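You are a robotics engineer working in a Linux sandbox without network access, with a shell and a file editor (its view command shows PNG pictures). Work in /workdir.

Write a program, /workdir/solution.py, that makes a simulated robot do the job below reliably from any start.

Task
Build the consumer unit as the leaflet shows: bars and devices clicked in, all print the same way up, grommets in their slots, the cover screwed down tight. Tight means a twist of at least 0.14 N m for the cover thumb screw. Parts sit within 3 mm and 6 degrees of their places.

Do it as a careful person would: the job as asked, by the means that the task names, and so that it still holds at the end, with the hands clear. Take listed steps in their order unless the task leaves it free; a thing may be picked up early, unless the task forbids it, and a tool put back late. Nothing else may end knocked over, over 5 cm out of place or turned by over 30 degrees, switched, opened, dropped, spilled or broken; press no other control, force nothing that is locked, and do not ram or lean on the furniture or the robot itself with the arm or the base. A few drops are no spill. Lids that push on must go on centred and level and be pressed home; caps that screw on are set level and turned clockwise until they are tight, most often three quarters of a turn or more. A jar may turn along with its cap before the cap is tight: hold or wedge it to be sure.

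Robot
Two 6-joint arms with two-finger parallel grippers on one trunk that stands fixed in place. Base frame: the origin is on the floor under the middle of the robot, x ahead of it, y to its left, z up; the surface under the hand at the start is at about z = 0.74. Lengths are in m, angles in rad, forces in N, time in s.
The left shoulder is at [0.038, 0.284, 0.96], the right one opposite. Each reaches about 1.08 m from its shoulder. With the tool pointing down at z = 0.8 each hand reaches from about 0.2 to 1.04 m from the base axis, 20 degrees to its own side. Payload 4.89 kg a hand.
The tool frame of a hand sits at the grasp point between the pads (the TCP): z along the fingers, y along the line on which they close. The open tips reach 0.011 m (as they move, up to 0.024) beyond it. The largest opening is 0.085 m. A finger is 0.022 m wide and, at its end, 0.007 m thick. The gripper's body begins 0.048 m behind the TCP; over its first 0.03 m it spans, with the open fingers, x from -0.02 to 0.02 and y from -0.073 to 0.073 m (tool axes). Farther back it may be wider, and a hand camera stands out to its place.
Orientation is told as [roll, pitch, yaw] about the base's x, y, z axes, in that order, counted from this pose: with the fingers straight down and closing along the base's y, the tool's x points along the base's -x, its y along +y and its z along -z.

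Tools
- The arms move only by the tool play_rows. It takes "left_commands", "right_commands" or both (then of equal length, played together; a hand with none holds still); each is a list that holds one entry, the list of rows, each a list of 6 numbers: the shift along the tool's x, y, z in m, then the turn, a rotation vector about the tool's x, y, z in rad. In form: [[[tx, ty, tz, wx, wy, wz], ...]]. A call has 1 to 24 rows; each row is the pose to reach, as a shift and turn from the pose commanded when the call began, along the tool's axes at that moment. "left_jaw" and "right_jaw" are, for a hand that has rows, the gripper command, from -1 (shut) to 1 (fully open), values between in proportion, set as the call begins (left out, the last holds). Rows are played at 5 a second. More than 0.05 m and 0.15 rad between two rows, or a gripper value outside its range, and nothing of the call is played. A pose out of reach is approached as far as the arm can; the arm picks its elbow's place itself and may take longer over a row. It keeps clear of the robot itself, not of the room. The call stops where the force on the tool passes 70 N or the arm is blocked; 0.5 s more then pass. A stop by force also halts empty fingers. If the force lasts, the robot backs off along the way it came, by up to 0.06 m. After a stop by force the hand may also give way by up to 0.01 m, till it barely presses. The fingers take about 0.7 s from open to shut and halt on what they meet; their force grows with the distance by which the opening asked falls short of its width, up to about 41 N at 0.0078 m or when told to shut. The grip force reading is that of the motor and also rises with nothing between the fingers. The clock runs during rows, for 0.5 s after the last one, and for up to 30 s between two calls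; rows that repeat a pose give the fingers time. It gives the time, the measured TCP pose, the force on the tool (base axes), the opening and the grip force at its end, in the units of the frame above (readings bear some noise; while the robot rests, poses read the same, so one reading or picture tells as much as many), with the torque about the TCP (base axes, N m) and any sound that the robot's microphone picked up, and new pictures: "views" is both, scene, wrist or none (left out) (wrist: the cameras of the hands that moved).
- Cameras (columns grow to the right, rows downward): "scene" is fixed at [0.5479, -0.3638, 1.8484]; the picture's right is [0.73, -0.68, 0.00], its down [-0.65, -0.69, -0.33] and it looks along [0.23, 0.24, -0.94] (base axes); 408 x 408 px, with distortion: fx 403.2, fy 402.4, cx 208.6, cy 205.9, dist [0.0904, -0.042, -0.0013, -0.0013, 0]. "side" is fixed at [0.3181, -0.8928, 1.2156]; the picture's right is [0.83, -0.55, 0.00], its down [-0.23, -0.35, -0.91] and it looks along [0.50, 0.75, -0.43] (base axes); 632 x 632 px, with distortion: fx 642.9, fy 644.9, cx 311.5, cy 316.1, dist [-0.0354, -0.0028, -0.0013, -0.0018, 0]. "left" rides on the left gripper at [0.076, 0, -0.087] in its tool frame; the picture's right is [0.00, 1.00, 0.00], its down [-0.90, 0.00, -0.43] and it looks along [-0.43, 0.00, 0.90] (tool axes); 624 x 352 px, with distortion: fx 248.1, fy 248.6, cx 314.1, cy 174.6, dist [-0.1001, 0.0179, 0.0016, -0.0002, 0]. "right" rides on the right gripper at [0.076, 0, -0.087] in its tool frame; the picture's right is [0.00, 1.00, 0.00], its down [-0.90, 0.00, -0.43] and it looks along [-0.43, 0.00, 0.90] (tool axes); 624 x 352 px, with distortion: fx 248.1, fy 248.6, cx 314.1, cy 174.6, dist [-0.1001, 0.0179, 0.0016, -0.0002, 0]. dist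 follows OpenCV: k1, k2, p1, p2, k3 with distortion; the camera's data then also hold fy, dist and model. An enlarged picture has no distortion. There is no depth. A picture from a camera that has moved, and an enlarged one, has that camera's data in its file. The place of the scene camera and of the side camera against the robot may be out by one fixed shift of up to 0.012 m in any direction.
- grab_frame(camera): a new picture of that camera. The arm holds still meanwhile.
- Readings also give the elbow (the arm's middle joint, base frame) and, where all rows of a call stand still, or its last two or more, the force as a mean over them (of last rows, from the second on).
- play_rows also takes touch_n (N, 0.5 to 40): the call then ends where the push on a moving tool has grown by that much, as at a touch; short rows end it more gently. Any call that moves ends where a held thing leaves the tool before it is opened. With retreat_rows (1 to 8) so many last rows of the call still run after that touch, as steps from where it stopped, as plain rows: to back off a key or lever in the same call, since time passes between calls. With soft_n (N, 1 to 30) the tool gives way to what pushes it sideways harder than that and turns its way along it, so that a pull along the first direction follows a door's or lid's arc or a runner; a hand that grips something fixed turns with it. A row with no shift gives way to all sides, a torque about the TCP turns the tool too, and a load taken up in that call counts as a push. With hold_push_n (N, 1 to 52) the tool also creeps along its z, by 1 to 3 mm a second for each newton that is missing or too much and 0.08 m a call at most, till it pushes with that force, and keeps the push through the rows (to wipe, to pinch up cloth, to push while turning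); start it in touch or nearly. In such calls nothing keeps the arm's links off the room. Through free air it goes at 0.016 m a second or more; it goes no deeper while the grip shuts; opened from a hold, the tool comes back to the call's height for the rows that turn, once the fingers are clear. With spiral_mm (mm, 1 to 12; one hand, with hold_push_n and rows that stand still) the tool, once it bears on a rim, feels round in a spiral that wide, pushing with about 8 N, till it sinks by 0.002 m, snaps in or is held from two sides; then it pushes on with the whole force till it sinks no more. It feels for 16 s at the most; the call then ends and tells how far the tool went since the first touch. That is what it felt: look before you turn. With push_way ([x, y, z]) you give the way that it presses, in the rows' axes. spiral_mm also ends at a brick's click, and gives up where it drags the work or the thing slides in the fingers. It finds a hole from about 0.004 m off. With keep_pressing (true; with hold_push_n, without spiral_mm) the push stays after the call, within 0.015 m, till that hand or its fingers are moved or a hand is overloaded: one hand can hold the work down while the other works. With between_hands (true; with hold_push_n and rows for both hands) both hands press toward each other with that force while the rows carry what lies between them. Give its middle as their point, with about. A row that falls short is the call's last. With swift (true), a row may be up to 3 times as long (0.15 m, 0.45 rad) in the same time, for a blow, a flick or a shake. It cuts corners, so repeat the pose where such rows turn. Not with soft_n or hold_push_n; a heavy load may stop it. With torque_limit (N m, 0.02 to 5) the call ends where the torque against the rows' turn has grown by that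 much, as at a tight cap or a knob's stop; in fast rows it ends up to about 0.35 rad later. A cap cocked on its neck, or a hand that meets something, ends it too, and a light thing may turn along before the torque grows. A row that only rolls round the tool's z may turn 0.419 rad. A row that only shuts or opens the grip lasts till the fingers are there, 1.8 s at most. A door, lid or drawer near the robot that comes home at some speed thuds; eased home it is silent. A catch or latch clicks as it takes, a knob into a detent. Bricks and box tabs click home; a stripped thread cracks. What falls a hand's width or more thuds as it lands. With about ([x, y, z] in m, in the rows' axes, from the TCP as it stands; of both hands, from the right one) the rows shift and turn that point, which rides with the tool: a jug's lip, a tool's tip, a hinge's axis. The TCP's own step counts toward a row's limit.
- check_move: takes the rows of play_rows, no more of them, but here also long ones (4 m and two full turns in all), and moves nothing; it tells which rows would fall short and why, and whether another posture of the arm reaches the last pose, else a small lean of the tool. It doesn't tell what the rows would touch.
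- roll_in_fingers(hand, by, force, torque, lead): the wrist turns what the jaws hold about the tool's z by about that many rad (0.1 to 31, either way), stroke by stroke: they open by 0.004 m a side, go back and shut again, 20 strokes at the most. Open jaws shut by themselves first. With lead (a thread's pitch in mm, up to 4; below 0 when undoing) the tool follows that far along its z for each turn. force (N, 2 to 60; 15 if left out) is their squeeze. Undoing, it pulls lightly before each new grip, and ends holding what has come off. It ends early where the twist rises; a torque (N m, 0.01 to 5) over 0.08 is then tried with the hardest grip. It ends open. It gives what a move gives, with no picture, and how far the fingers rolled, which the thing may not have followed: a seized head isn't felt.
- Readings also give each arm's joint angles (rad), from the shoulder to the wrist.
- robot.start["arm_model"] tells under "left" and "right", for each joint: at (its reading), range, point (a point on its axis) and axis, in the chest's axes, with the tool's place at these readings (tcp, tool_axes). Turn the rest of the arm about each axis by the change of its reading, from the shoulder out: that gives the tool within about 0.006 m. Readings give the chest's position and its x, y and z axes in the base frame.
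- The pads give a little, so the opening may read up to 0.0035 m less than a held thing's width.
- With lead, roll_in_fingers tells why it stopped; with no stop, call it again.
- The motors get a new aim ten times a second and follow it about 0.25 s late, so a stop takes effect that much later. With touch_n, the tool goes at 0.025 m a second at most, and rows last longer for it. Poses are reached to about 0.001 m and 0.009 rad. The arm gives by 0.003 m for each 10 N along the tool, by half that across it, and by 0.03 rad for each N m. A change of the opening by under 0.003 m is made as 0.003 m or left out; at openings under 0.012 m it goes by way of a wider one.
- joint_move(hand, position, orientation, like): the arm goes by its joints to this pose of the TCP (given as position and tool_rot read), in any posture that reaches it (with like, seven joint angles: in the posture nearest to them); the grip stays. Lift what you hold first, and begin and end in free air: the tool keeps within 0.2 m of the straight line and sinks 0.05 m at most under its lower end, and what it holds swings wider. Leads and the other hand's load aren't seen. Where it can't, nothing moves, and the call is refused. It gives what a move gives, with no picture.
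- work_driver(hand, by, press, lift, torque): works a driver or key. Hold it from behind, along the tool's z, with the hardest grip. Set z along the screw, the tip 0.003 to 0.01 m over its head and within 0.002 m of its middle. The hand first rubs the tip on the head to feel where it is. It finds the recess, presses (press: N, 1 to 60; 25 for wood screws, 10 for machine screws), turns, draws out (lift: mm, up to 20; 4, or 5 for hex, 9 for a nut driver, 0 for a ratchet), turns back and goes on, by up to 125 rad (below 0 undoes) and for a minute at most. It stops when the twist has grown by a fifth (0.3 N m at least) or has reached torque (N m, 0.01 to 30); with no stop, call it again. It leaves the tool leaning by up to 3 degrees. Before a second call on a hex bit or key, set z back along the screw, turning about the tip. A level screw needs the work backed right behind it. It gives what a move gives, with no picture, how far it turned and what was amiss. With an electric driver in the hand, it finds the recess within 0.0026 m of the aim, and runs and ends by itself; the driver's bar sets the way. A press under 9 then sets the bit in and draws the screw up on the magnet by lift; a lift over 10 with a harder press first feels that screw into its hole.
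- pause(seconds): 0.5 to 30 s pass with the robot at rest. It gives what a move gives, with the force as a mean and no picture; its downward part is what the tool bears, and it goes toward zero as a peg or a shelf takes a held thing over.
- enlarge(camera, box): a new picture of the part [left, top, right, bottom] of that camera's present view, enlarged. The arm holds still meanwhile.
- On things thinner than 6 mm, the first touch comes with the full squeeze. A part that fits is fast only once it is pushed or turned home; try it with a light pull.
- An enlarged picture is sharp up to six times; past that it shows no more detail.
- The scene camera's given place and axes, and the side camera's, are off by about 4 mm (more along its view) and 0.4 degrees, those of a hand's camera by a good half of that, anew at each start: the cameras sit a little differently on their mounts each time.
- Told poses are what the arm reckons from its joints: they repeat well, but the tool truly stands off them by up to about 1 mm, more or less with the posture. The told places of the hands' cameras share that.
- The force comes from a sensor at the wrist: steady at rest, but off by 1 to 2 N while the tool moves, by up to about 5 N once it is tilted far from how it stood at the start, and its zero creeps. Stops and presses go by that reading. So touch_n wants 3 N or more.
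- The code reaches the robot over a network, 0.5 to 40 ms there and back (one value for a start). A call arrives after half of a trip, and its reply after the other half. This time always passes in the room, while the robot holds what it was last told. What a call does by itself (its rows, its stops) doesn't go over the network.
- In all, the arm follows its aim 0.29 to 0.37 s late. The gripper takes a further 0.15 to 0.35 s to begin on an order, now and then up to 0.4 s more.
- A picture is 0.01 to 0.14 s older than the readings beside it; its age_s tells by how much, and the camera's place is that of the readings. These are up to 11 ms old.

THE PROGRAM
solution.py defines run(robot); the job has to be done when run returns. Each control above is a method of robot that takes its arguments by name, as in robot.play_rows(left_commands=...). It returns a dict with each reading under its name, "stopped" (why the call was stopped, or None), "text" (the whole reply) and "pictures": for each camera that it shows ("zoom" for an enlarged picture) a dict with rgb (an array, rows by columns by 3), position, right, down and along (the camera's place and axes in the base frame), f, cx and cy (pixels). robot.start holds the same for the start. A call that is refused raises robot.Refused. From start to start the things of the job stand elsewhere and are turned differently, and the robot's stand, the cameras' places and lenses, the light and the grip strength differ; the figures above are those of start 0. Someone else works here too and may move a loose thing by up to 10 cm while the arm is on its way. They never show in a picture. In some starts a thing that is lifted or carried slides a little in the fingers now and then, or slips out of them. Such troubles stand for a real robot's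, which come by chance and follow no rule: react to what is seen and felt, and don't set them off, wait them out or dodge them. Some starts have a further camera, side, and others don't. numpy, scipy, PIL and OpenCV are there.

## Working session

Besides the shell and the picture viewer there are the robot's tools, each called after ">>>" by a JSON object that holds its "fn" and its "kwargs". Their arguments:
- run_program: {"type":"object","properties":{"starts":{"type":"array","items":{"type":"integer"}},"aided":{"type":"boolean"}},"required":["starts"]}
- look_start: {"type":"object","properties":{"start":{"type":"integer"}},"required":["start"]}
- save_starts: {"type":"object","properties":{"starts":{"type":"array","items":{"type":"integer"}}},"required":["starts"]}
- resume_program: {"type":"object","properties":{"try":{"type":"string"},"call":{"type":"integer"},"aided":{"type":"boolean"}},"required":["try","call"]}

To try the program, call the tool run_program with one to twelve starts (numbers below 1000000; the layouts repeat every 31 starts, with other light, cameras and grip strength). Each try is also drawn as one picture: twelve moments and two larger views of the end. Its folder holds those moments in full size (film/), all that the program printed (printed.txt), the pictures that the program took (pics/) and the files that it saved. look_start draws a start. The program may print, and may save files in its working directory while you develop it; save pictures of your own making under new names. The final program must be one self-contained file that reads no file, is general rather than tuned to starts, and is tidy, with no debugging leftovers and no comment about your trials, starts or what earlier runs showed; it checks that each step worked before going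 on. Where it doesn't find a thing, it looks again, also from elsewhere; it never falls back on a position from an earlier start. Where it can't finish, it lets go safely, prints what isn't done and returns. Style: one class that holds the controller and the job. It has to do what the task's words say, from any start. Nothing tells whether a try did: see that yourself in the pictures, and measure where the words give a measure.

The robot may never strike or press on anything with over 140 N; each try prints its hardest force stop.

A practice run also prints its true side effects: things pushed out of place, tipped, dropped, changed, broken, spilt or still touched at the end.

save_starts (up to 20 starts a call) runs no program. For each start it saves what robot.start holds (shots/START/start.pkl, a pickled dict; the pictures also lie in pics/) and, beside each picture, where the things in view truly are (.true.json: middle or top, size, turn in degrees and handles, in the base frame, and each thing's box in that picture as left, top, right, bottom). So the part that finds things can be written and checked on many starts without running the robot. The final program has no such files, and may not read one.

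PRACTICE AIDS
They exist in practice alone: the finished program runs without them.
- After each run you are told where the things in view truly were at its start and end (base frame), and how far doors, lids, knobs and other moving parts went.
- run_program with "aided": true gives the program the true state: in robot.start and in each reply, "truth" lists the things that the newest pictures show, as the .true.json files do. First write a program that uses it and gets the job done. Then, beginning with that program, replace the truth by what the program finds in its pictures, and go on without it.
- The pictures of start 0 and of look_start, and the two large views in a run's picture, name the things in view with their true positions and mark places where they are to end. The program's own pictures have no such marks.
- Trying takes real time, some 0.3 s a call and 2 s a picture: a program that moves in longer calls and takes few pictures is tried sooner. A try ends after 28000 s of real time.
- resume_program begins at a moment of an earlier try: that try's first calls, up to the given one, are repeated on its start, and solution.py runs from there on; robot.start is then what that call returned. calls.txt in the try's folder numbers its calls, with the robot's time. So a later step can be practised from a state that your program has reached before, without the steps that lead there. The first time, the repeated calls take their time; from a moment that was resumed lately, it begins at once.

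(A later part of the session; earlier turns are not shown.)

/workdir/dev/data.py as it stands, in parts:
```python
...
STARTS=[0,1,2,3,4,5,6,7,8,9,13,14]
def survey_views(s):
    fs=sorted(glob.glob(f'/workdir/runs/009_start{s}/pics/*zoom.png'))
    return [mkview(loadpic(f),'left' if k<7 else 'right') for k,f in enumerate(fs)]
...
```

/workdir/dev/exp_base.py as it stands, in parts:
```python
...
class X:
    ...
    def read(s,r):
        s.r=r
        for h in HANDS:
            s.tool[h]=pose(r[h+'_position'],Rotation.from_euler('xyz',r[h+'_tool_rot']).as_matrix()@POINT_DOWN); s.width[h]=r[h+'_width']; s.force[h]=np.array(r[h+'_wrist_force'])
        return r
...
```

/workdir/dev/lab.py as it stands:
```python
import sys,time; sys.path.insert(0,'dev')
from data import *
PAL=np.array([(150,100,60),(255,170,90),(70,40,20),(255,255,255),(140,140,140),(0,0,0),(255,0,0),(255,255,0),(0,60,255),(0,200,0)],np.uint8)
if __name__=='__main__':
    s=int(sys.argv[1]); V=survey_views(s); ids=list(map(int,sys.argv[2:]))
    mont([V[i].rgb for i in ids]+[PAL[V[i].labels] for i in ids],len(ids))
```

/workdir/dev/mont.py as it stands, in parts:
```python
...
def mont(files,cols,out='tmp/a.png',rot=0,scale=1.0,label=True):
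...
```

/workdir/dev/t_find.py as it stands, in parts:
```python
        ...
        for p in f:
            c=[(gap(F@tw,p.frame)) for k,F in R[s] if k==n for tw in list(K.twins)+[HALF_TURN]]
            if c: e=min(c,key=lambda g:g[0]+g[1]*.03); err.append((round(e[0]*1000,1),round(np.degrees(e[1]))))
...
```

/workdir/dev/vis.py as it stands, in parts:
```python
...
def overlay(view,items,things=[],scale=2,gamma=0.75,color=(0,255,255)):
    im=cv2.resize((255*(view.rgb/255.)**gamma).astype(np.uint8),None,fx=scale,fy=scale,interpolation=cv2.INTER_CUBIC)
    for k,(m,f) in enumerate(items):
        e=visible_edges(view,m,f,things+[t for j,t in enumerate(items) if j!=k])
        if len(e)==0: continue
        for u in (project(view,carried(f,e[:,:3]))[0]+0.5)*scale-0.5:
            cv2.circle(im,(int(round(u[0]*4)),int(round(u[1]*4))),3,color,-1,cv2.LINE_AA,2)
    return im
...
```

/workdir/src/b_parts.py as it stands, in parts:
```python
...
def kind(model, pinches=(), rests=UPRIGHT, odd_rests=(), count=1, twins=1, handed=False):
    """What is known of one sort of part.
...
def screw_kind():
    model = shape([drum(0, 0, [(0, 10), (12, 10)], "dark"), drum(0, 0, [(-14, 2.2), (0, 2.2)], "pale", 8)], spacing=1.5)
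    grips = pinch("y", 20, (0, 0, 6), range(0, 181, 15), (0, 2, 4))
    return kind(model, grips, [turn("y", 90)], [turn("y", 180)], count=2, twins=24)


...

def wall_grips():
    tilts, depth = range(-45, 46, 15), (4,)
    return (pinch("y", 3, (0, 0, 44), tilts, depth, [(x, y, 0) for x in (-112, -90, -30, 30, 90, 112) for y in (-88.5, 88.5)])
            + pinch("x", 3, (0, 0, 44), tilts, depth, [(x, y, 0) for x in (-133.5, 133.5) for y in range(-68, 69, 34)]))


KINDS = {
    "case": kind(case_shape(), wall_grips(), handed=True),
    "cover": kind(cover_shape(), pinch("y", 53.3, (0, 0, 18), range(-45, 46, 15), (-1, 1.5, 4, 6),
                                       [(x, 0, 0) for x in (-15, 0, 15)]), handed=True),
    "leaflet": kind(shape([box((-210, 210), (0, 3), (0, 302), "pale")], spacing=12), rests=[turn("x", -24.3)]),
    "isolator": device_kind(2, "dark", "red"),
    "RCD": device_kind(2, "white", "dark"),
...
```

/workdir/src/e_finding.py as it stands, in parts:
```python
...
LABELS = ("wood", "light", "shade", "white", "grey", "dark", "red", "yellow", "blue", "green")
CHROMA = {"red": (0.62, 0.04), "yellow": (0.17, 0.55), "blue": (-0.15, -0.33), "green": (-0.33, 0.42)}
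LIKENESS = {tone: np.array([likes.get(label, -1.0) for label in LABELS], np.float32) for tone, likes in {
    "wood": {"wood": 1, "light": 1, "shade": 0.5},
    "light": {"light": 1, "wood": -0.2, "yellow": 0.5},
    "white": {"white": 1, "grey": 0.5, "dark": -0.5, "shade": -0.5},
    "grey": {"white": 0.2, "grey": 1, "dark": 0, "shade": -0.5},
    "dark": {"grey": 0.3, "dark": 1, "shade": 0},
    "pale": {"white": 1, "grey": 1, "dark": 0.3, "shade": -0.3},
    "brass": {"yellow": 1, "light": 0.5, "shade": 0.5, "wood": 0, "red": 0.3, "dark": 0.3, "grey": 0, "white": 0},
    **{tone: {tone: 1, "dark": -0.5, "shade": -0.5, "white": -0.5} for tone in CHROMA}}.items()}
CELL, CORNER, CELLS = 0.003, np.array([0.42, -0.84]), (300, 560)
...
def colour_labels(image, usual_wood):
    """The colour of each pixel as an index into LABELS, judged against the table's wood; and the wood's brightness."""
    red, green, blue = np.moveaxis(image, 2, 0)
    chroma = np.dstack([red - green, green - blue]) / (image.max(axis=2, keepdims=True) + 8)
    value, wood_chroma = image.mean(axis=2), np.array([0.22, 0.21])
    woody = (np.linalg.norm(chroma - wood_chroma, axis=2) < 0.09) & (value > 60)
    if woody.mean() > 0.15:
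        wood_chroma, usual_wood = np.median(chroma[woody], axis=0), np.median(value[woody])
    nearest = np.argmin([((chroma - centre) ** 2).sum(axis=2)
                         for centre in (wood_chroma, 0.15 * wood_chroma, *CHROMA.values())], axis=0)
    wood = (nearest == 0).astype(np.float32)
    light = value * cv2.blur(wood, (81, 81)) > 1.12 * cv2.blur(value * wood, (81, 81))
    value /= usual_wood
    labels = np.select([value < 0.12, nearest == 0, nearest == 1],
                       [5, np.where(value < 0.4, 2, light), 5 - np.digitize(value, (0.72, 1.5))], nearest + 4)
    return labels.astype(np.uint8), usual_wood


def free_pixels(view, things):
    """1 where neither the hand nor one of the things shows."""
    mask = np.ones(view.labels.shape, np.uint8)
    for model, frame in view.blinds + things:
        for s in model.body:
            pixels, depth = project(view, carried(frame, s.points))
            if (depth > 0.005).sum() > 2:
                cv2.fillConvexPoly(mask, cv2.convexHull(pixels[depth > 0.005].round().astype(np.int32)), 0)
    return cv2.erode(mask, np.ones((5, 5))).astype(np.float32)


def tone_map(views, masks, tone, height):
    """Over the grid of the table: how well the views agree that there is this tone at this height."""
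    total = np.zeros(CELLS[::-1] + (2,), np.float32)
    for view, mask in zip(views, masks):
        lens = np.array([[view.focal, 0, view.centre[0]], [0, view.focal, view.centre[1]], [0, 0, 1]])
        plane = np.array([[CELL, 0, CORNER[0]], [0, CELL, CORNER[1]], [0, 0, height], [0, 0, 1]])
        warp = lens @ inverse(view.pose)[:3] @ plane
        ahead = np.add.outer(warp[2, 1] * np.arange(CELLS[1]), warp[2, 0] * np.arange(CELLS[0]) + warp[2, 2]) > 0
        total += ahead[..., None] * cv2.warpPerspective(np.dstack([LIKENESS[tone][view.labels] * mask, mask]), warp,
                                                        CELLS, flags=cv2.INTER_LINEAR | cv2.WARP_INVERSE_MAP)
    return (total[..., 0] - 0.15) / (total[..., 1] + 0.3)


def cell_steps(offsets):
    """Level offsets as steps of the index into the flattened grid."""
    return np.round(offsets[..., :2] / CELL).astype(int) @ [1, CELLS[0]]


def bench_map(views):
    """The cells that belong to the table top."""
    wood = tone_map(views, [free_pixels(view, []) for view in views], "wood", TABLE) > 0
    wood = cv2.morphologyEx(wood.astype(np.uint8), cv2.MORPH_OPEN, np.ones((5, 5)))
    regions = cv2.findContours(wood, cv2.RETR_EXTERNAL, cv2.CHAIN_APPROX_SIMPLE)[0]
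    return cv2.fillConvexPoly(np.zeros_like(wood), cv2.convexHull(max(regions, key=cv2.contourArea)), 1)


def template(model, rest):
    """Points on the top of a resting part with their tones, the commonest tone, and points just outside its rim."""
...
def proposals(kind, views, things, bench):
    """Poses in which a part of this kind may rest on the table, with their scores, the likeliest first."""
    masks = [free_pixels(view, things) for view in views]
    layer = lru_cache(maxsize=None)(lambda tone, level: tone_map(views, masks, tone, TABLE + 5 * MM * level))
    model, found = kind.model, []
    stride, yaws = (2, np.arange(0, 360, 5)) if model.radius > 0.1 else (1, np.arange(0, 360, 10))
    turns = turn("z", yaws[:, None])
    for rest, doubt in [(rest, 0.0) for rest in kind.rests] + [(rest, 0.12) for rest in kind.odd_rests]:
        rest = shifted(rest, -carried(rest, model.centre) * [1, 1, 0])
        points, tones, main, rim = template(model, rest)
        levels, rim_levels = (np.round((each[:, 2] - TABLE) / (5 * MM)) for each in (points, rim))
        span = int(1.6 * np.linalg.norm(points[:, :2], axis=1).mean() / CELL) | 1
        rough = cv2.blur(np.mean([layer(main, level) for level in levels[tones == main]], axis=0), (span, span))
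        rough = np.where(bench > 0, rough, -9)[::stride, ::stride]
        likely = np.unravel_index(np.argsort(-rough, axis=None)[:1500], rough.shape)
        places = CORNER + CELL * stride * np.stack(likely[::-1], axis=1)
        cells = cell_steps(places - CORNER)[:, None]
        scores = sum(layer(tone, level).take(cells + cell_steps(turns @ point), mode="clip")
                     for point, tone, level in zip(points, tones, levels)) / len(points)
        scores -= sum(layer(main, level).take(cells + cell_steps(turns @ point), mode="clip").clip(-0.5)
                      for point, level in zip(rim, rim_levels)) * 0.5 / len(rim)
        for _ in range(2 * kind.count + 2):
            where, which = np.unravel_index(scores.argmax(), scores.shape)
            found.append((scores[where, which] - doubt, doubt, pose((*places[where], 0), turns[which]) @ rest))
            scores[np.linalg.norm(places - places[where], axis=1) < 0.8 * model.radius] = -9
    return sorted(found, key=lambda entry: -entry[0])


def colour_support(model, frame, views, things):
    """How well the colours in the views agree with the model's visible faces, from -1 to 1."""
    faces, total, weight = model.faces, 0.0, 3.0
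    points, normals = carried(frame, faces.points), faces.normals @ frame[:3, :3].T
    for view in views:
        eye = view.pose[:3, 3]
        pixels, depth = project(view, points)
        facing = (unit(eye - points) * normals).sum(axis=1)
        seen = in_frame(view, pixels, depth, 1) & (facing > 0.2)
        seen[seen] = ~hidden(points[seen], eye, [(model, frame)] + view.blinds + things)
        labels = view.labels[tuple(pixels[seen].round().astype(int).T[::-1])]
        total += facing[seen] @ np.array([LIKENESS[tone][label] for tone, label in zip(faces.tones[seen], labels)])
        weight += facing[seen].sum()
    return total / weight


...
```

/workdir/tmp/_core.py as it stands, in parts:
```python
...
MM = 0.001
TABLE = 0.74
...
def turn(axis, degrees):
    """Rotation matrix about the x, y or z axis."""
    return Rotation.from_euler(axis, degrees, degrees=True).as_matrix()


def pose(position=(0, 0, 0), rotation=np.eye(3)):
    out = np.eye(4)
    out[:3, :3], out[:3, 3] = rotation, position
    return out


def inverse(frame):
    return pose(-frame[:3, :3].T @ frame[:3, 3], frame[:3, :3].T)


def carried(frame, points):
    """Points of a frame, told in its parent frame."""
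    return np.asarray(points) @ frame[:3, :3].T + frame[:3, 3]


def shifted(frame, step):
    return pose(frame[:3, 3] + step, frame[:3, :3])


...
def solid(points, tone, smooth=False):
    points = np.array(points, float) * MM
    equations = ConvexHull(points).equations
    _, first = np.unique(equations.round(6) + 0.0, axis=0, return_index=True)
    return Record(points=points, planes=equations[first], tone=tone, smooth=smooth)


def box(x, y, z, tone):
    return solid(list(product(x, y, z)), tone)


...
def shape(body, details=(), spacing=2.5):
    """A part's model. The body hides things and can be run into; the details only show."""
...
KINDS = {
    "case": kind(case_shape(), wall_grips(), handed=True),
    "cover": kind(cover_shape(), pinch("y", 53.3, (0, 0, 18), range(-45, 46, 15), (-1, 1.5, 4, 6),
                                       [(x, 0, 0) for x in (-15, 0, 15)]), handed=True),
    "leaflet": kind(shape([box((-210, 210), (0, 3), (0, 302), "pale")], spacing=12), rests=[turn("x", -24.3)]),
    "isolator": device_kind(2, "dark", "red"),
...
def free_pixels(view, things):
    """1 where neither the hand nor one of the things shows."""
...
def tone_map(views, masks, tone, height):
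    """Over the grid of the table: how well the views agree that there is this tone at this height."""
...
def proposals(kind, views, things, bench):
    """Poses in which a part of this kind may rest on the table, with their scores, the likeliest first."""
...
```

View /workdir/tmp/a.png

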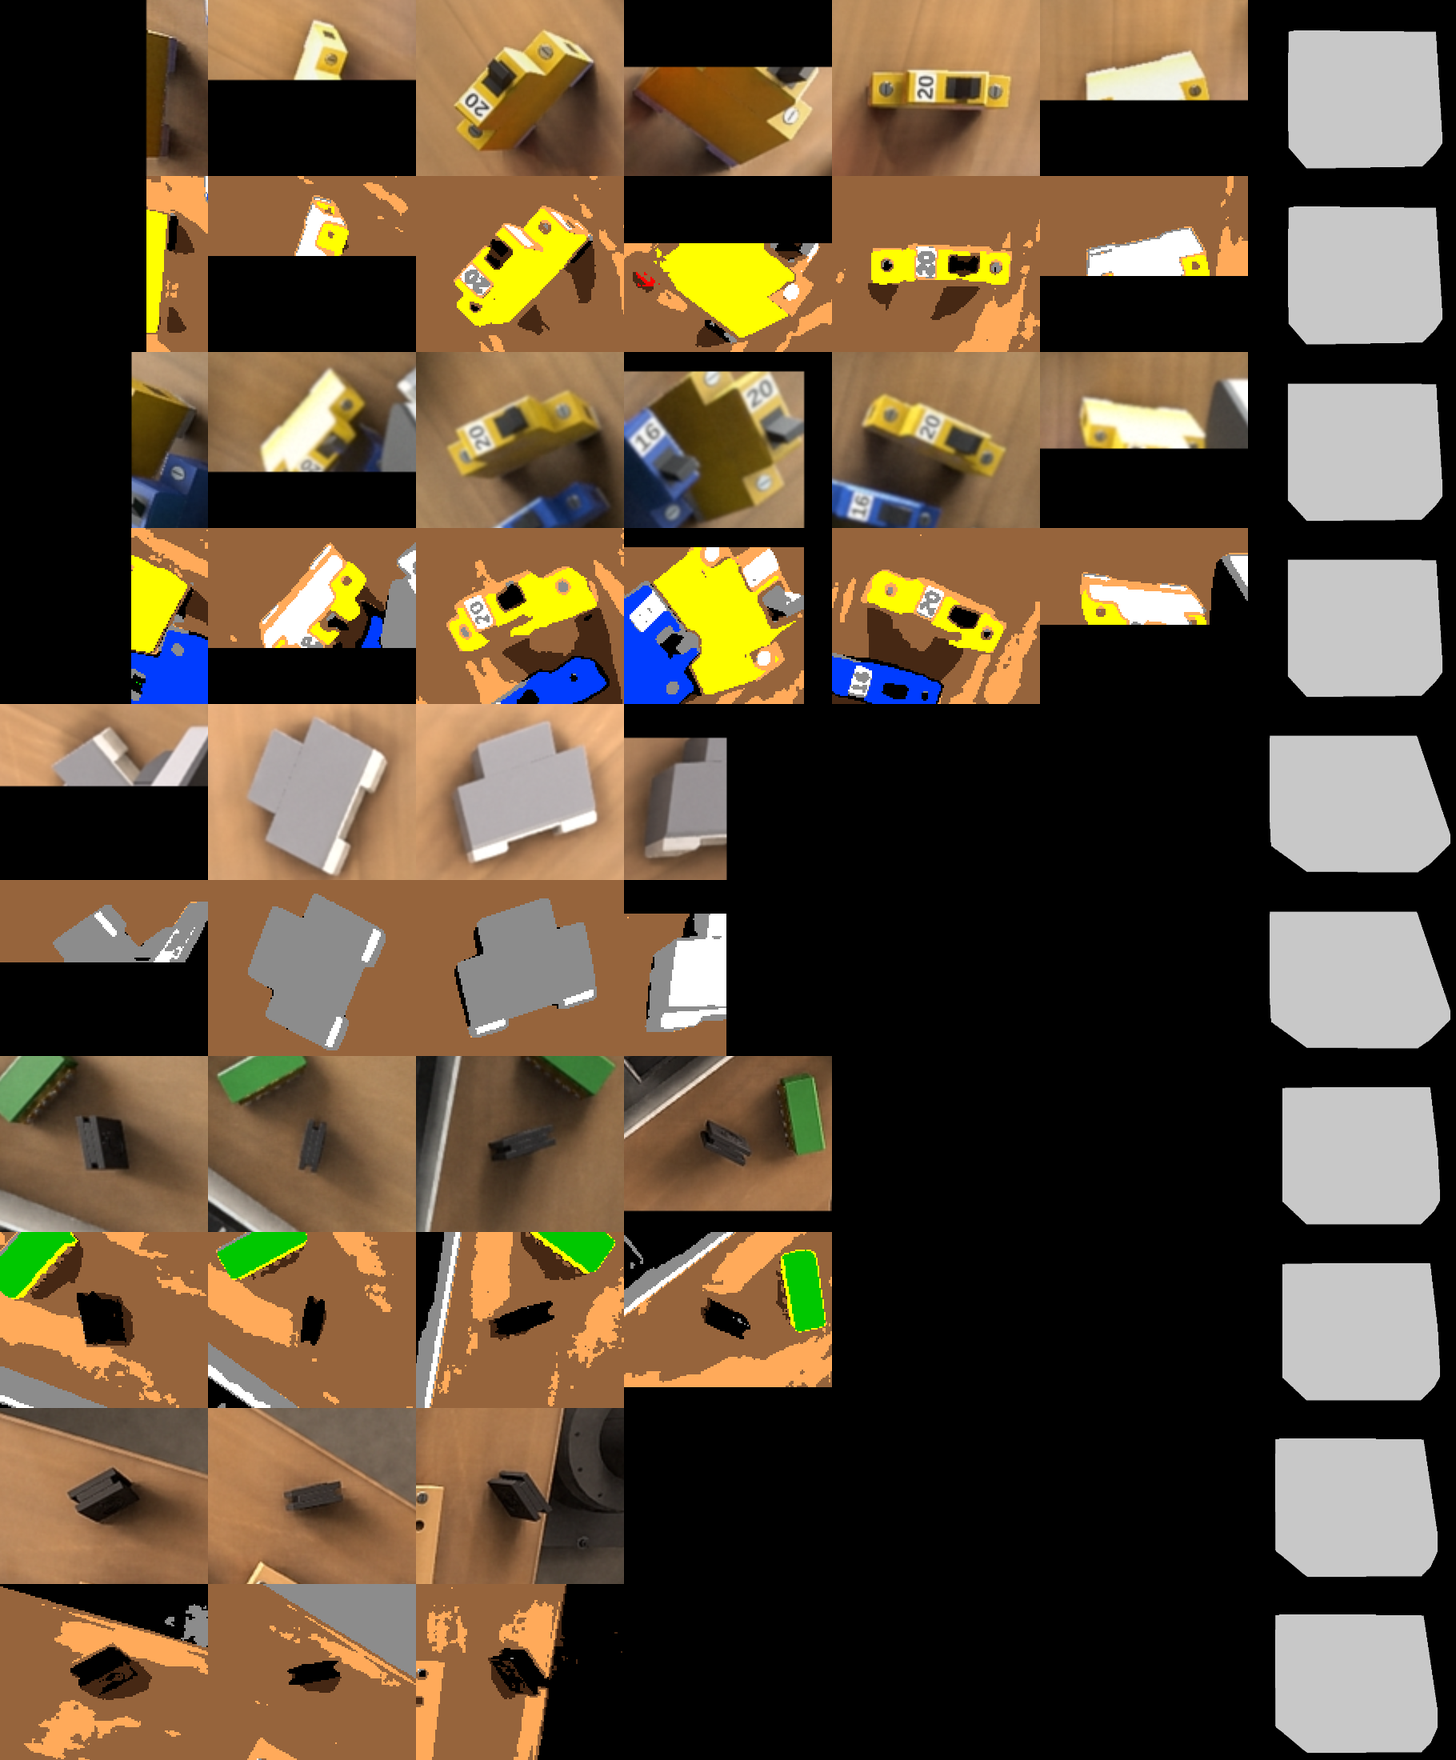

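```bash
cd /workdir && python3 - <<'E'
s=open('src/e_finding.py').read()
s=s.replace('''CHROMA = {"red": (0.62, 0.04), "yellow": (0.17, 0.55), "blue": (-0.15, -0.33), "green": (-0.33, 0.42)}''','''CHROMA = [("red", 0.62, 0.04), ("yellow", 0.17, 0.55), ("yellow", 0.0, 0.3), ("blue", -0.15, -0.33), ("green", -0.33, 0.42)]''')
s=s.replace('''"wood": {"wood": 1, "light": 1, "shade": 0.5},''','''"wood": {"wood": 1, "light": 1, "shade": 0},''')
s=s.replace('''    **{tone: {tone: 1, "dark": -0.5, "shade": -0.5, "white": -0.5} for tone in CHROMA}}.items()}''','''    "yellow": {"yellow": 1, "white": 0, "light": -0.3, "dark": -0.5, "shade": -0.5},
    **{tone: {tone: 1, "dark": -0.5, "shade": -0.5, "white": -0.5} for tone in ("red", "blue", "green")}}.items()}''')
a=s.index('    nearest = np.argmin'); b=s.index('def free_pixels')
s=s[:a]+'''    names, *centres = zip(("wood", *wood_chroma), ("grey", *0.15 * wood_chroma), *CHROMA)
    nearest = np.argmin([((chroma - centre) ** 2).sum(axis=2) for centre in zip(*centres)], axis=0)
    wood, neutral = (nearest == 0).astype(np.float32), nearest == 1
    light = value * cv2.blur(wood, (81, 81)) > 1.12 * cv2.blur(value * wood, (81, 81))
    value /= usual_wood
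    labels = np.array([LABELS.index(name) for name in names], np.uint8)[nearest]
    for name, where in (("light", (wood > 0) & light), ("shade", (wood > 0) & (value < 0.4)),
                        ("white", neutral & (value > 1.5)), ("dark", neutral & (value < 0.72) | (value < 0.12))):
        labels[where] = LABELS.index(name)
    return labels, usual_wood


'''+s[b:]
s=s.replace("return (total[..., 0] - 0.15) / (total[..., 1] + 0.3)","return (total[..., 0] - 0.2) / (total[..., 1] + 0.3)")
s=s.replace('''"wood", TABLE) > 0
    wood = cv2.morphologyEx(wood.astype(np.uint8), cv2.MORPH_OPEN, np.ones((5, 5)))''','''"wood", TABLE) > 0.3
    wood = cv2.morphologyEx(wood.astype(np.uint8), cv2.MORPH_OPEN, np.ones((7, 7)))''')
a=s.index('    stride, yaws ='); b=s.index('def colour_support')
s=s[:a]+'''    stride = 3 if model.radius > 0.1 else 1
    for rest, doubt in [(rest, 0.0) for rest in kind.rests] + [(rest, 0.12) for rest in kind.odd_rests]:
        rest = shifted(rest, -carried(rest, model.centre) * [1, 1, 0])
        points, tones, main, rim = template(model, rest)
        levels, rim_levels = (np.round((each[:, 2] - TABLE) / (5 * MM)) for each in (points, rim))

        def match(places, yaws):
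            cells, turns = cell_steps(places - CORNER)[:, None], turn("z", yaws[:, None])
            top = sum(layer(tone, level).take(cells + cell_steps(turns @ point), mode="clip")
                      for point, tone, level in zip(points, tones, levels))
            beside = sum(layer(main, level).take(cells + cell_steps(turns @ point), mode="clip").clip(-0.5)
                         for point, level in zip(rim, rim_levels))
            return top / len(points) - 0.5 * beside / len(rim)

        span = int(1.6 * np.linalg.norm(points[:, :2], axis=1).mean() / CELL) | 1
        rough = np.mean([layer(main, level) for level in levels[tones == main]], axis=0)
        rough = cv2.blur(rough, (span, span)) - cv2.blur(rough, (4 * span + 1, 4 * span + 1))
        rough = np.where(bench > 0, rough, -9)[::stride, ::stride]
        likely = np.unravel_index(np.argsort(-rough, axis=None)[:2000], rough.shape)
        places, yaws = CORNER + CELL * stride * np.stack(likely[::-1], axis=1), np.arange(0, 360, 10 - 2 * stride)
        scores = match(places, yaws)
        for _ in range(2 * kind.count + 2):
            where, which = np.unravel_index(scores.argmax(), scores.shape)
            scores[np.linalg.norm(places - places[where], axis=1) < 0.8 * model.radius] = -9
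            near = places[where] + CELL * np.array(list(product(range(-2 * stride, 2 * stride + 1), repeat=2)))
            near_yaws = yaws[which] + np.arange(-8, 8.1, 2) / stride
            fine = match(near, near_yaws)
            where, which = np.unravel_index(fine.argmax(), fine.shape)
            found.append((fine.max() - doubt, doubt, pose((*near[where], 0), turn("z", near_yaws[which])) @ rest))
    return sorted(found, key=lambda entry: -entry[0])


'''+s[b:]
open('src/e_finding.py','w').write(s)
s=open('src/b_parts.py').read()
l='''    "leaflet": kind(shape([box((-210, 210), (0, 3), (0, 302), "pale")], spacing=12), rests=[turn("x", -24.3)]),\n'''
s=s.replace(l,'').replace('KINDS = {\n','KINDS = {\n'+l.replace('shape([box((-210, 210), (0, 3), (0, 302), "pale")], spacing=12)','leaflet_shape()'))
s=s.replace('def wall_grips','''def leaflet_shape():
    foot = np.array(list(product((-210, 210), (0, 190), (0, 1.5)))) @ turn("x", -24.3)
    return shape([box((-210, 210), (0, 3), (1.3, 302), "pale")], [solid(foot, "pale")], 12)


def wall_grips''')
open('src/b_parts.py','w').write(s)
s=open('dev/t_find.py').read()
s=s.replace("if k==n for tw","if k==n and 'bar' not in n for tw")
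open('dev/t_find.py','w').write(s)
E
cat > dev/all_find.sh <<'E'
(python3 dev/t_find.py 0 1 2 3 4 5 > tmp/o1 2>&1 &  python3 dev/t_find.py 6 7 8 9 13 14 > tmp/o2 2>&1; wait); cat tmp/o1 tmp/o2 | cut -c1-200 | sed 's/\[array.*//'
E
bash dev/all_find.sh
```

```text
0 grommet BAD [0.65, 0.45, 0.45] [  0.4   0.   20.2  90.   28.  180. ] [ 0.43  0.65  0.09  0.5   0.03  0.29  0.04  0.04  0.09  0.03  0.45 -0.26  0.45  0.41 -0.11 -0.1  -0.07] [0.72 0.71 0.71 0.7  0.68
0 screw BAD [0.68] [] [ 0.11  0.68  0.21  0.11  0.22  0.07  0.15 -0.01  0.08 -0.02  0.11  0.21] [0.66 0.63 0.63 0.62 0.61 0.58] 1.2
0 time 28 min score (0.44, 'stand') 
1 time 26 min score (0.44, 'blue breaker') 
2 time 27 min score (0.33, 'leaflet') 
3 time 25 min score (0.54, 'leaflet') 
4 red breaker BAD [0.51] [4.2 0. ] [ 0.44  0.51  0.16 -0.18 -0.27  0.36 -0.22] [0.42 0.35 0.31 0.3  0.29 0.27] 2.5
4 grommet BAD [0.6, 0.53, 0.39] [ 1.2  0.   3.2  7.  22.4 90. ] [ 0.44  0.53  0.3   0.39  0.19  0.31  0.6   0.41  0.45  0.12 -0.17  0.08  0.15  0.15  0.01  0.43 -0.11] [0.77 0.73 0.72 0.7  0.7  0.69] 
4 time 28 min score (0.39, 'grommet') 
5 leaflet BAD [] []   1.2
5 case BAD [0.55] [5.2 1. ] [0.55 0.17 0.13] [0.51 0.31 0.24 0.18] 2.4
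5 cover BAD [0.68] [4.5 0. ] [0.68] [0.54 0.11 0.03 0.02] 0.8
5 time 27 min score (0.44, 'blue breaker') 
6 time 28 min score (0.56, 'green breaker') 
7 grommet BAD [0.63, 0.47, 0.44] [  0.4   1.   20.7  90.   28.  180. ] [ 0.48  0.43  0.63  0.26  0.42  0.36  0.39  0.05  0.42  0.04  0.47  0.48  0.24 -0.27  0.44  0.36 -0.14] [0.79 0.73 0.7  0.7  0.7 
7 time 25 min score (0.44, 'grommet') 
8 blank BAD [0.68, 0.52] [  1.3   0.  206.8 114. ] [ 0.68  0.68  0.41  0.49  0.49  0.24 -0.03  0.26 -0.2  -0.21  0.52] [0.93 0.89 0.66 0.66 0.62 0.55] 3.3
8 time 29 min score (0.36, 'stand') 
9 grommet BAD [0.74, 0.69, 0.57] [  0.7   0.    0.3   1.  260.5   6. ] [0.69 0.49 0.46 0.51 0.49 0.49 0.49 0.49 0.56 0.57 0.16 0.33 0.22 0.74 0.37 0.39 0.34] [0.72 0.72 0.71 0.71 0.7  0.69] 1.1
9 time 25 min score (0.57, 'grommet') 
13 grommet BAD [0.69, 0.68, 0.54] [  1.1   0.    0.7   0.   28.  180. ] [ 0.47  0.69  0.36  0.37  0.55  0.39  0.68  0.37  0.38  0.38  0.42  0.22  0.24  0.22 -0.36  0.54  0.44] [0.84 0.76 0.74 0.73 0.7
13 time 26 min score (0.31, 'screw') 
14 time 26 min score (0.39, 'stand') 
```

```bash
cd /workdir && cat > tmp/t.py <<'E'
import sys,time; sys.path.insert(0,'dev')
from lab import *
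s=int(sys.argv[1]); V=survey_views(s); P,mounts,bench=pickle.load(open(f'tmp/found{s}.pkl','rb'))
for v in V: v.pose=v.told@mounts[v.hand]
things=[(KINDS[n].model,F) for n,F in P if n not in('grommet','screw')]
masks=[free_pixels(v,things) for v in V]
ims=[]
for tone,z in(('dark',0.03),('light',0.02),('white',0.01)):
    m=tone_map(V,masks if tone=='dark' else [free_pixels(v,[]) for v in V],tone,TABLE+z); im=np.dstack([((m+1)*127).clip(0,255).astype(np.uint8)]*3); im[bench==0,0]=90; im=cv2.resize(im,None,fx=2,fy=2)
    if tone=='dark':
      for sc,d,F in proposals(KINDS['grommet'],V,things,bench)[:17]:
        c=carried(F,KINDS['grommet'].model.centre); u=((c[:2]-CORNER)/CELL*2).astype(int); cv2.circle(im,tuple(int(k) for k in u),14,(0,255,0) if d==0 else (255,255,0),1)
    ims.append(im)
mont(ims,3,scale=0.85)
E
python3 tmp/t.py 0
```

```text
(no output)
```

View /workdir/tmp/a.png

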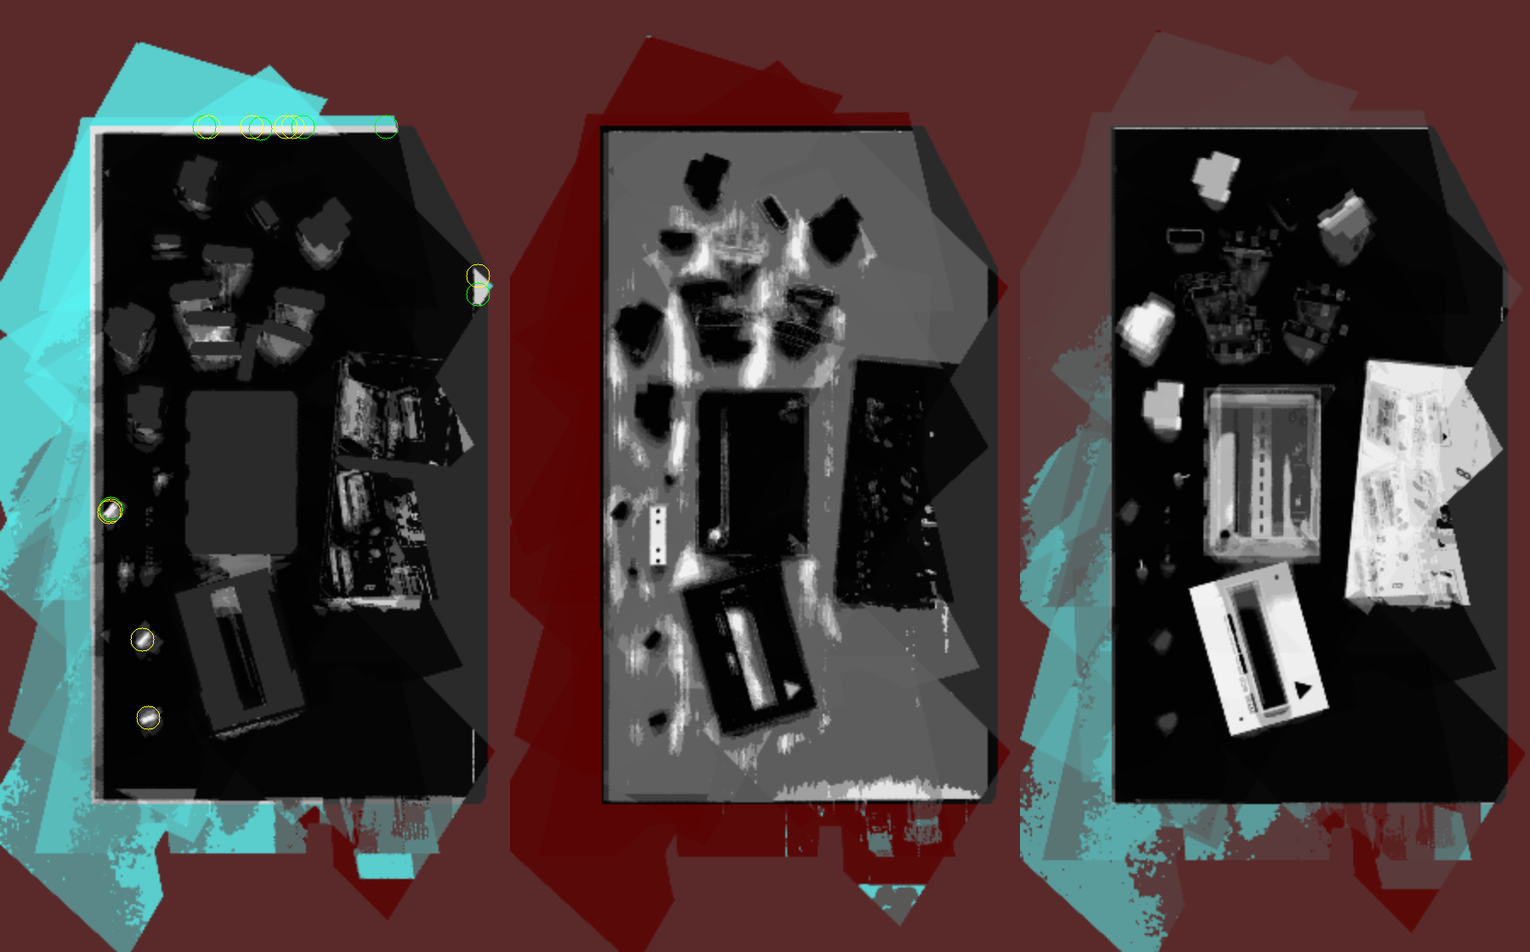

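```bash
cd /workdir && python3 - <<'E'
s=open('src/b_parts.py').read()
a=s.index('def leaflet_shape'); b=s.index('def wall_grips'); s=s[:a]+s[b:]
s=s.replace('leaflet_shape()','shape([box((-210, 210), (0, 3), (0, 302), "pale")], spacing=12)')
s=s.replace('[(0, 10), (12, 10)], "dark")','[(0, 10), (12, 10)], "knurled")')
open('src/b_parts.py','w').write(s)
s=open('src/e_finding.py').read()
s=s.replace('''    "pale": {''','''    "knurled": {"dark": 1, "grey": 0.8, "white": 0, "shade": 0.2},
    "pale": {''')
a=s.index('def tone_map'); b=s.index('    return (total[..., 0]')
s=s[:a]+'''def grid_warp(view, height):
    """The mapping from the cells of the table's grid, at this height, to the pixels of a view."""
    lens = np.array([[view.focal, 0, view.centre[0]], [0, view.focal, view.centre[1]], [0, 0, 1]])
    return lens @ inverse(view.pose)[:3] @ [[CELL, 0, CORNER[0]], [0, CELL, CORNER[1]], [0, 0, height], [0, 0, 1]]


def tone_map(views, masks, tone, height):
    """Over the grid of the table: how well the views agree that there is this tone at this height."""
    total = np.zeros(CELLS[::-1] + (2,), np.float32)
    for view, mask in zip(views, masks):
        warp = grid_warp(view, height)
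        ahead = np.add.outer(warp[2, 1] * np.arange(CELLS[1]), warp[2, 0] * np.arange(CELLS[0]) + warp[2, 2]) > 0
        total += ahead[..., None] * cv2.warpPerspective(np.dstack([LIKENESS[tone][view.labels] * mask, mask]), warp,
                                                        CELLS, flags=cv2.INTER_LINEAR | cv2.WARP_INVERSE_MAP)
'''+s[b:]
s=s.replace('''    masks = [free_pixels(view, things) for view in views]
    layer''','''    bench = cv2.erode(bench, np.ones((5, 5)))
    masks = [free_pixels(view, things) * cv2.warpPerspective(bench, grid_warp(view, TABLE), view.labels.shape[::-1])
             for view in views]
    layer''')
open('src/e_finding.py','w').write(s)
E
bash dev/all_find.sh
```

```text
0 time 26 min score (0.44, 'stand') 
1 time 24 min score (0.44, 'blue breaker') 
2 time 24 min score (0.64, 'green breaker') 
3 time 25 min score (0.59, 'screw') 
4 red breaker BAD [0.51] [4.2 0. ] [ 0.51 -0.31  0.12 -0.04 -0.21  0.02 -0.06] [0.35 0.28 0.26 0.23 0.23 0.2 ] 2.9
4 time 26 min score (0.51, 'red breaker') 
5 case BAD [0.55] [5.2 1. ] [0.55] [0.51 0.19 0.18 0.02] 1.1
5 cover BAD [0.68] [4.5 0. ] [0.68] [ 0.54  0.05 -0.06 -0.08] 0.8
5 time 25 min score (0.44, 'blue breaker') 
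6 time 27 min score (0.56, 'green breaker') 
7 grommet BAD [0.63, 0.57, 0.53] [0.4 1.  0.4 6.  1.4 9. ] [0.41 0.4  0.63 0.41 0.5  0.38 0.3  0.3  0.47 0.31 0.46 0.53 0.57 0.48 0.48 0.44 0.27] [0.74 0.7  0.7  0.7  0.68 0.67] 1.4
7 time 25 min score (0.53, 'grommet') 
8 blank BAD [0.68] [1.3 0. ] [0.68 0.68 0.23 0.15] [0.93 0.89 0.48 0.45 0.45 0.44] 2.1
8 time 28 min score (0.36, 'stand') 
9 grommet BAD [0.69, 0.57, 0.49] [  0.3   1.  260.5   6.  196.4  89. ] [0.69 0.48 0.45 0.49 0.49 0.49 0.49 0.52 0.46 0.37 0.57 0.16 0.33 0.22 0.39 0.34 0.25] [0.75 0.71 0.71 0.69 0.68 0.68] 1.1
9 time 25 min score (0.49, 'grommet') 
13 time 24 min score (0.4, 'screw') 
14 time 25 min score (0.39, 'stand') 
```

```bash
cd /workdir && cat > tmp/t2.py <<'E'
import sys,time; sys.path.insert(0,'dev')
from lab import *
ims=[]
for a in sys.argv[1:]:
    s,i=map(int,a.split(':')); V=survey_views(s); P,mounts,bench=pickle.load(open(f'tmp/found{s}.pkl','rb'))
    v=V[i]; v.pose=v.told@mounts[v.hand]; ims.append(overlay(v,[(KINDS[n].model,F) for n,F in P],scale=1))
mont(ims,3)
E
python3 tmp/t2.py 0:1 8:1 14:1 9:0 9:1 9:4 8:10 8:13 13:1 7:1 1:10 5:10
```

```text
(no output)
```

View /workdir/tmp/a.png

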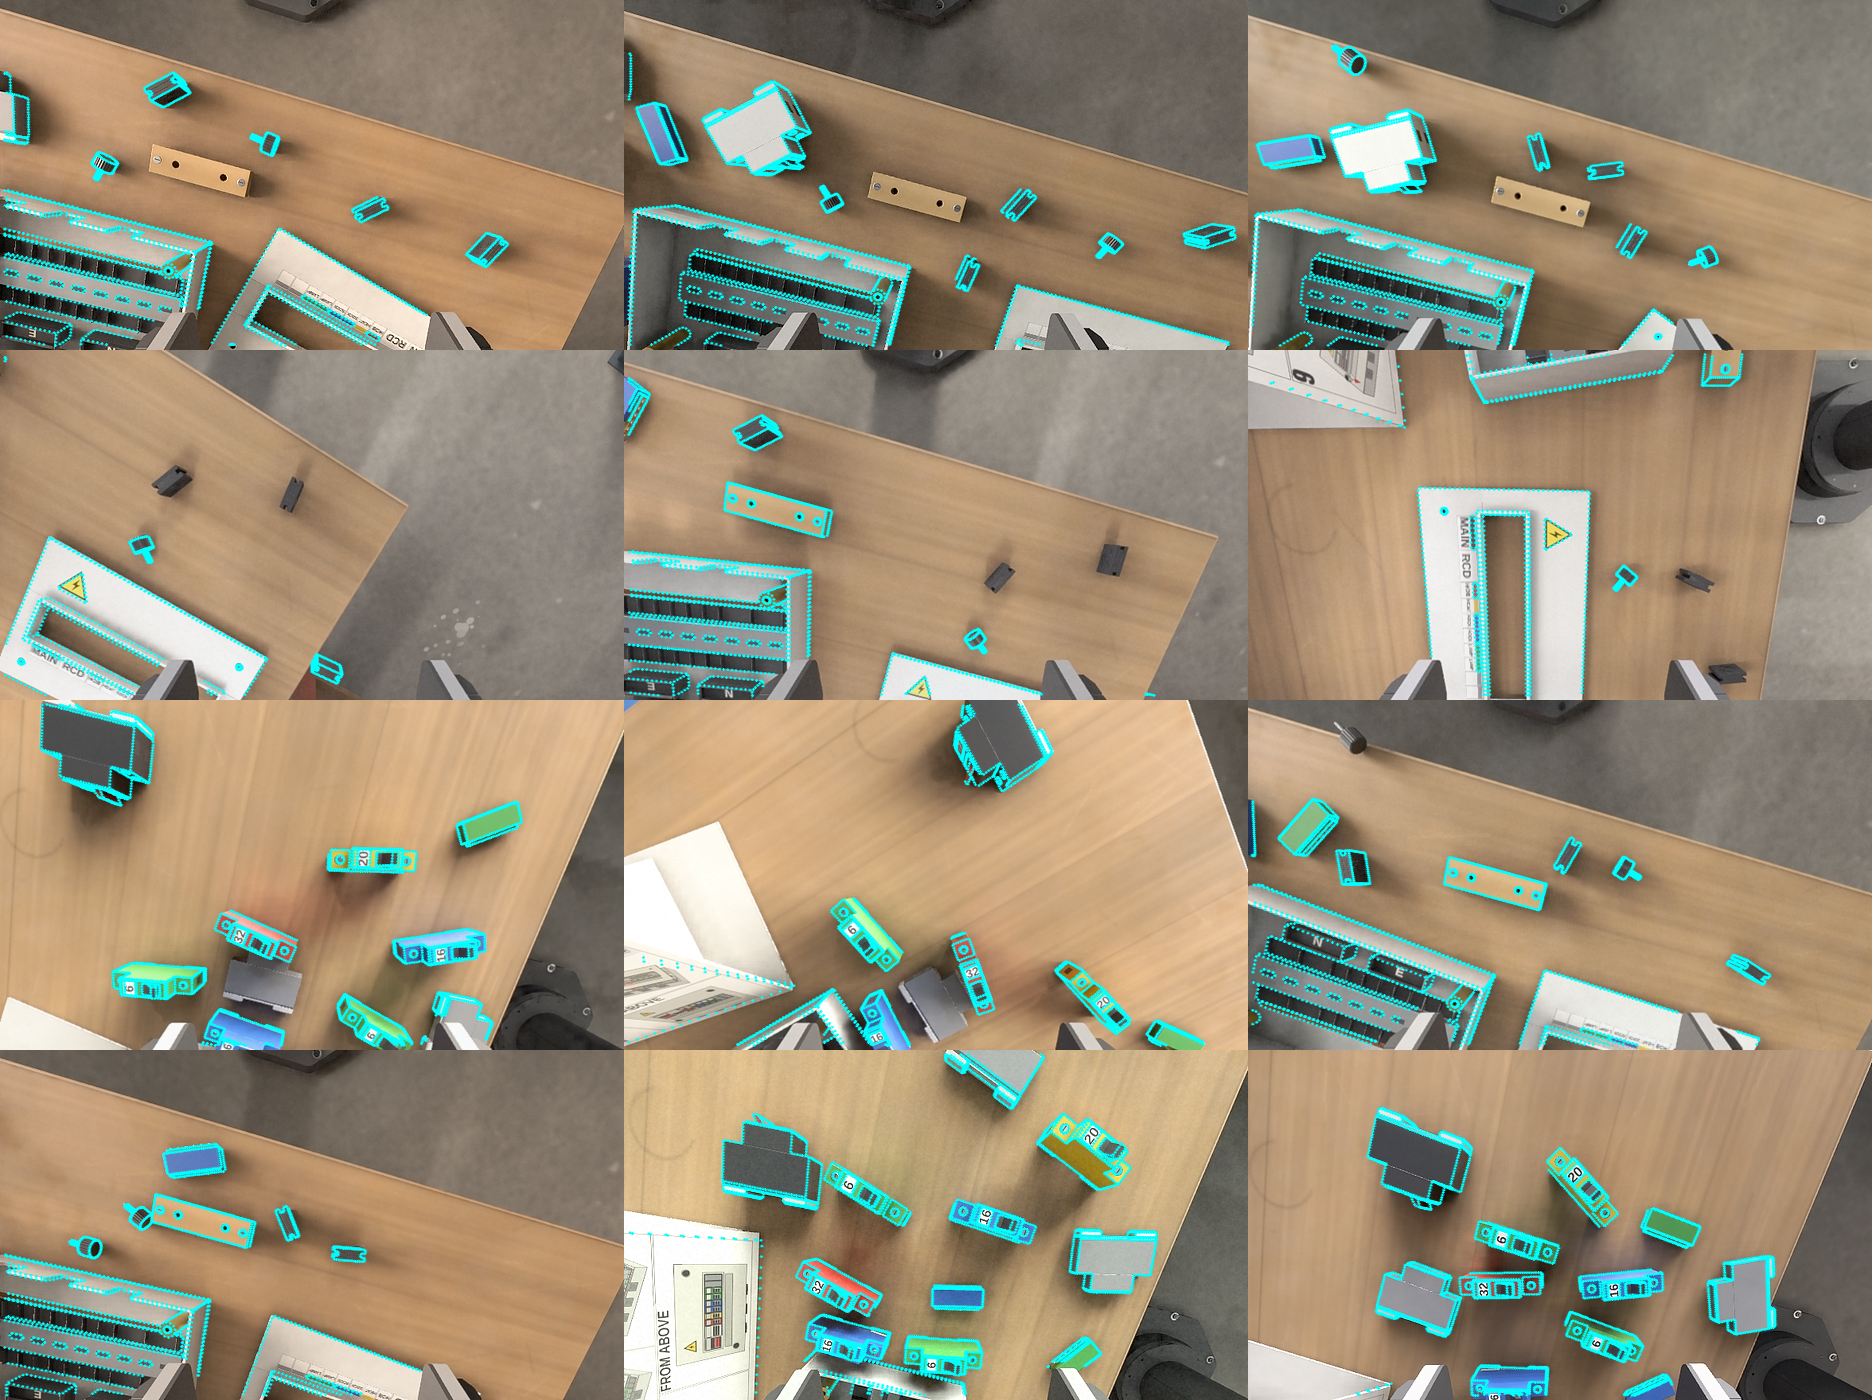

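```bash
cd /workdir && cat > tmp/t.py <<'E'
import sys,time; sys.path.insert(0,'dev')
from lab import *
ims=[]
for s in STARTS:
    V=survey_views(s); P,mounts,bench=pickle.load(open(f'tmp/found{s}.pkl','rb'))
    m=tone_map(V,[free_pixels(v,[]) for v in V],'wood',TABLE); im=np.dstack([((m+1)*127).clip(0,255).astype(np.uint8)]*3); im[bench==0,0]=90; ims.append(im)
mont(ims,6,scale=0.8)
E
python3 tmp/t.py
```

```text
(no output)
```

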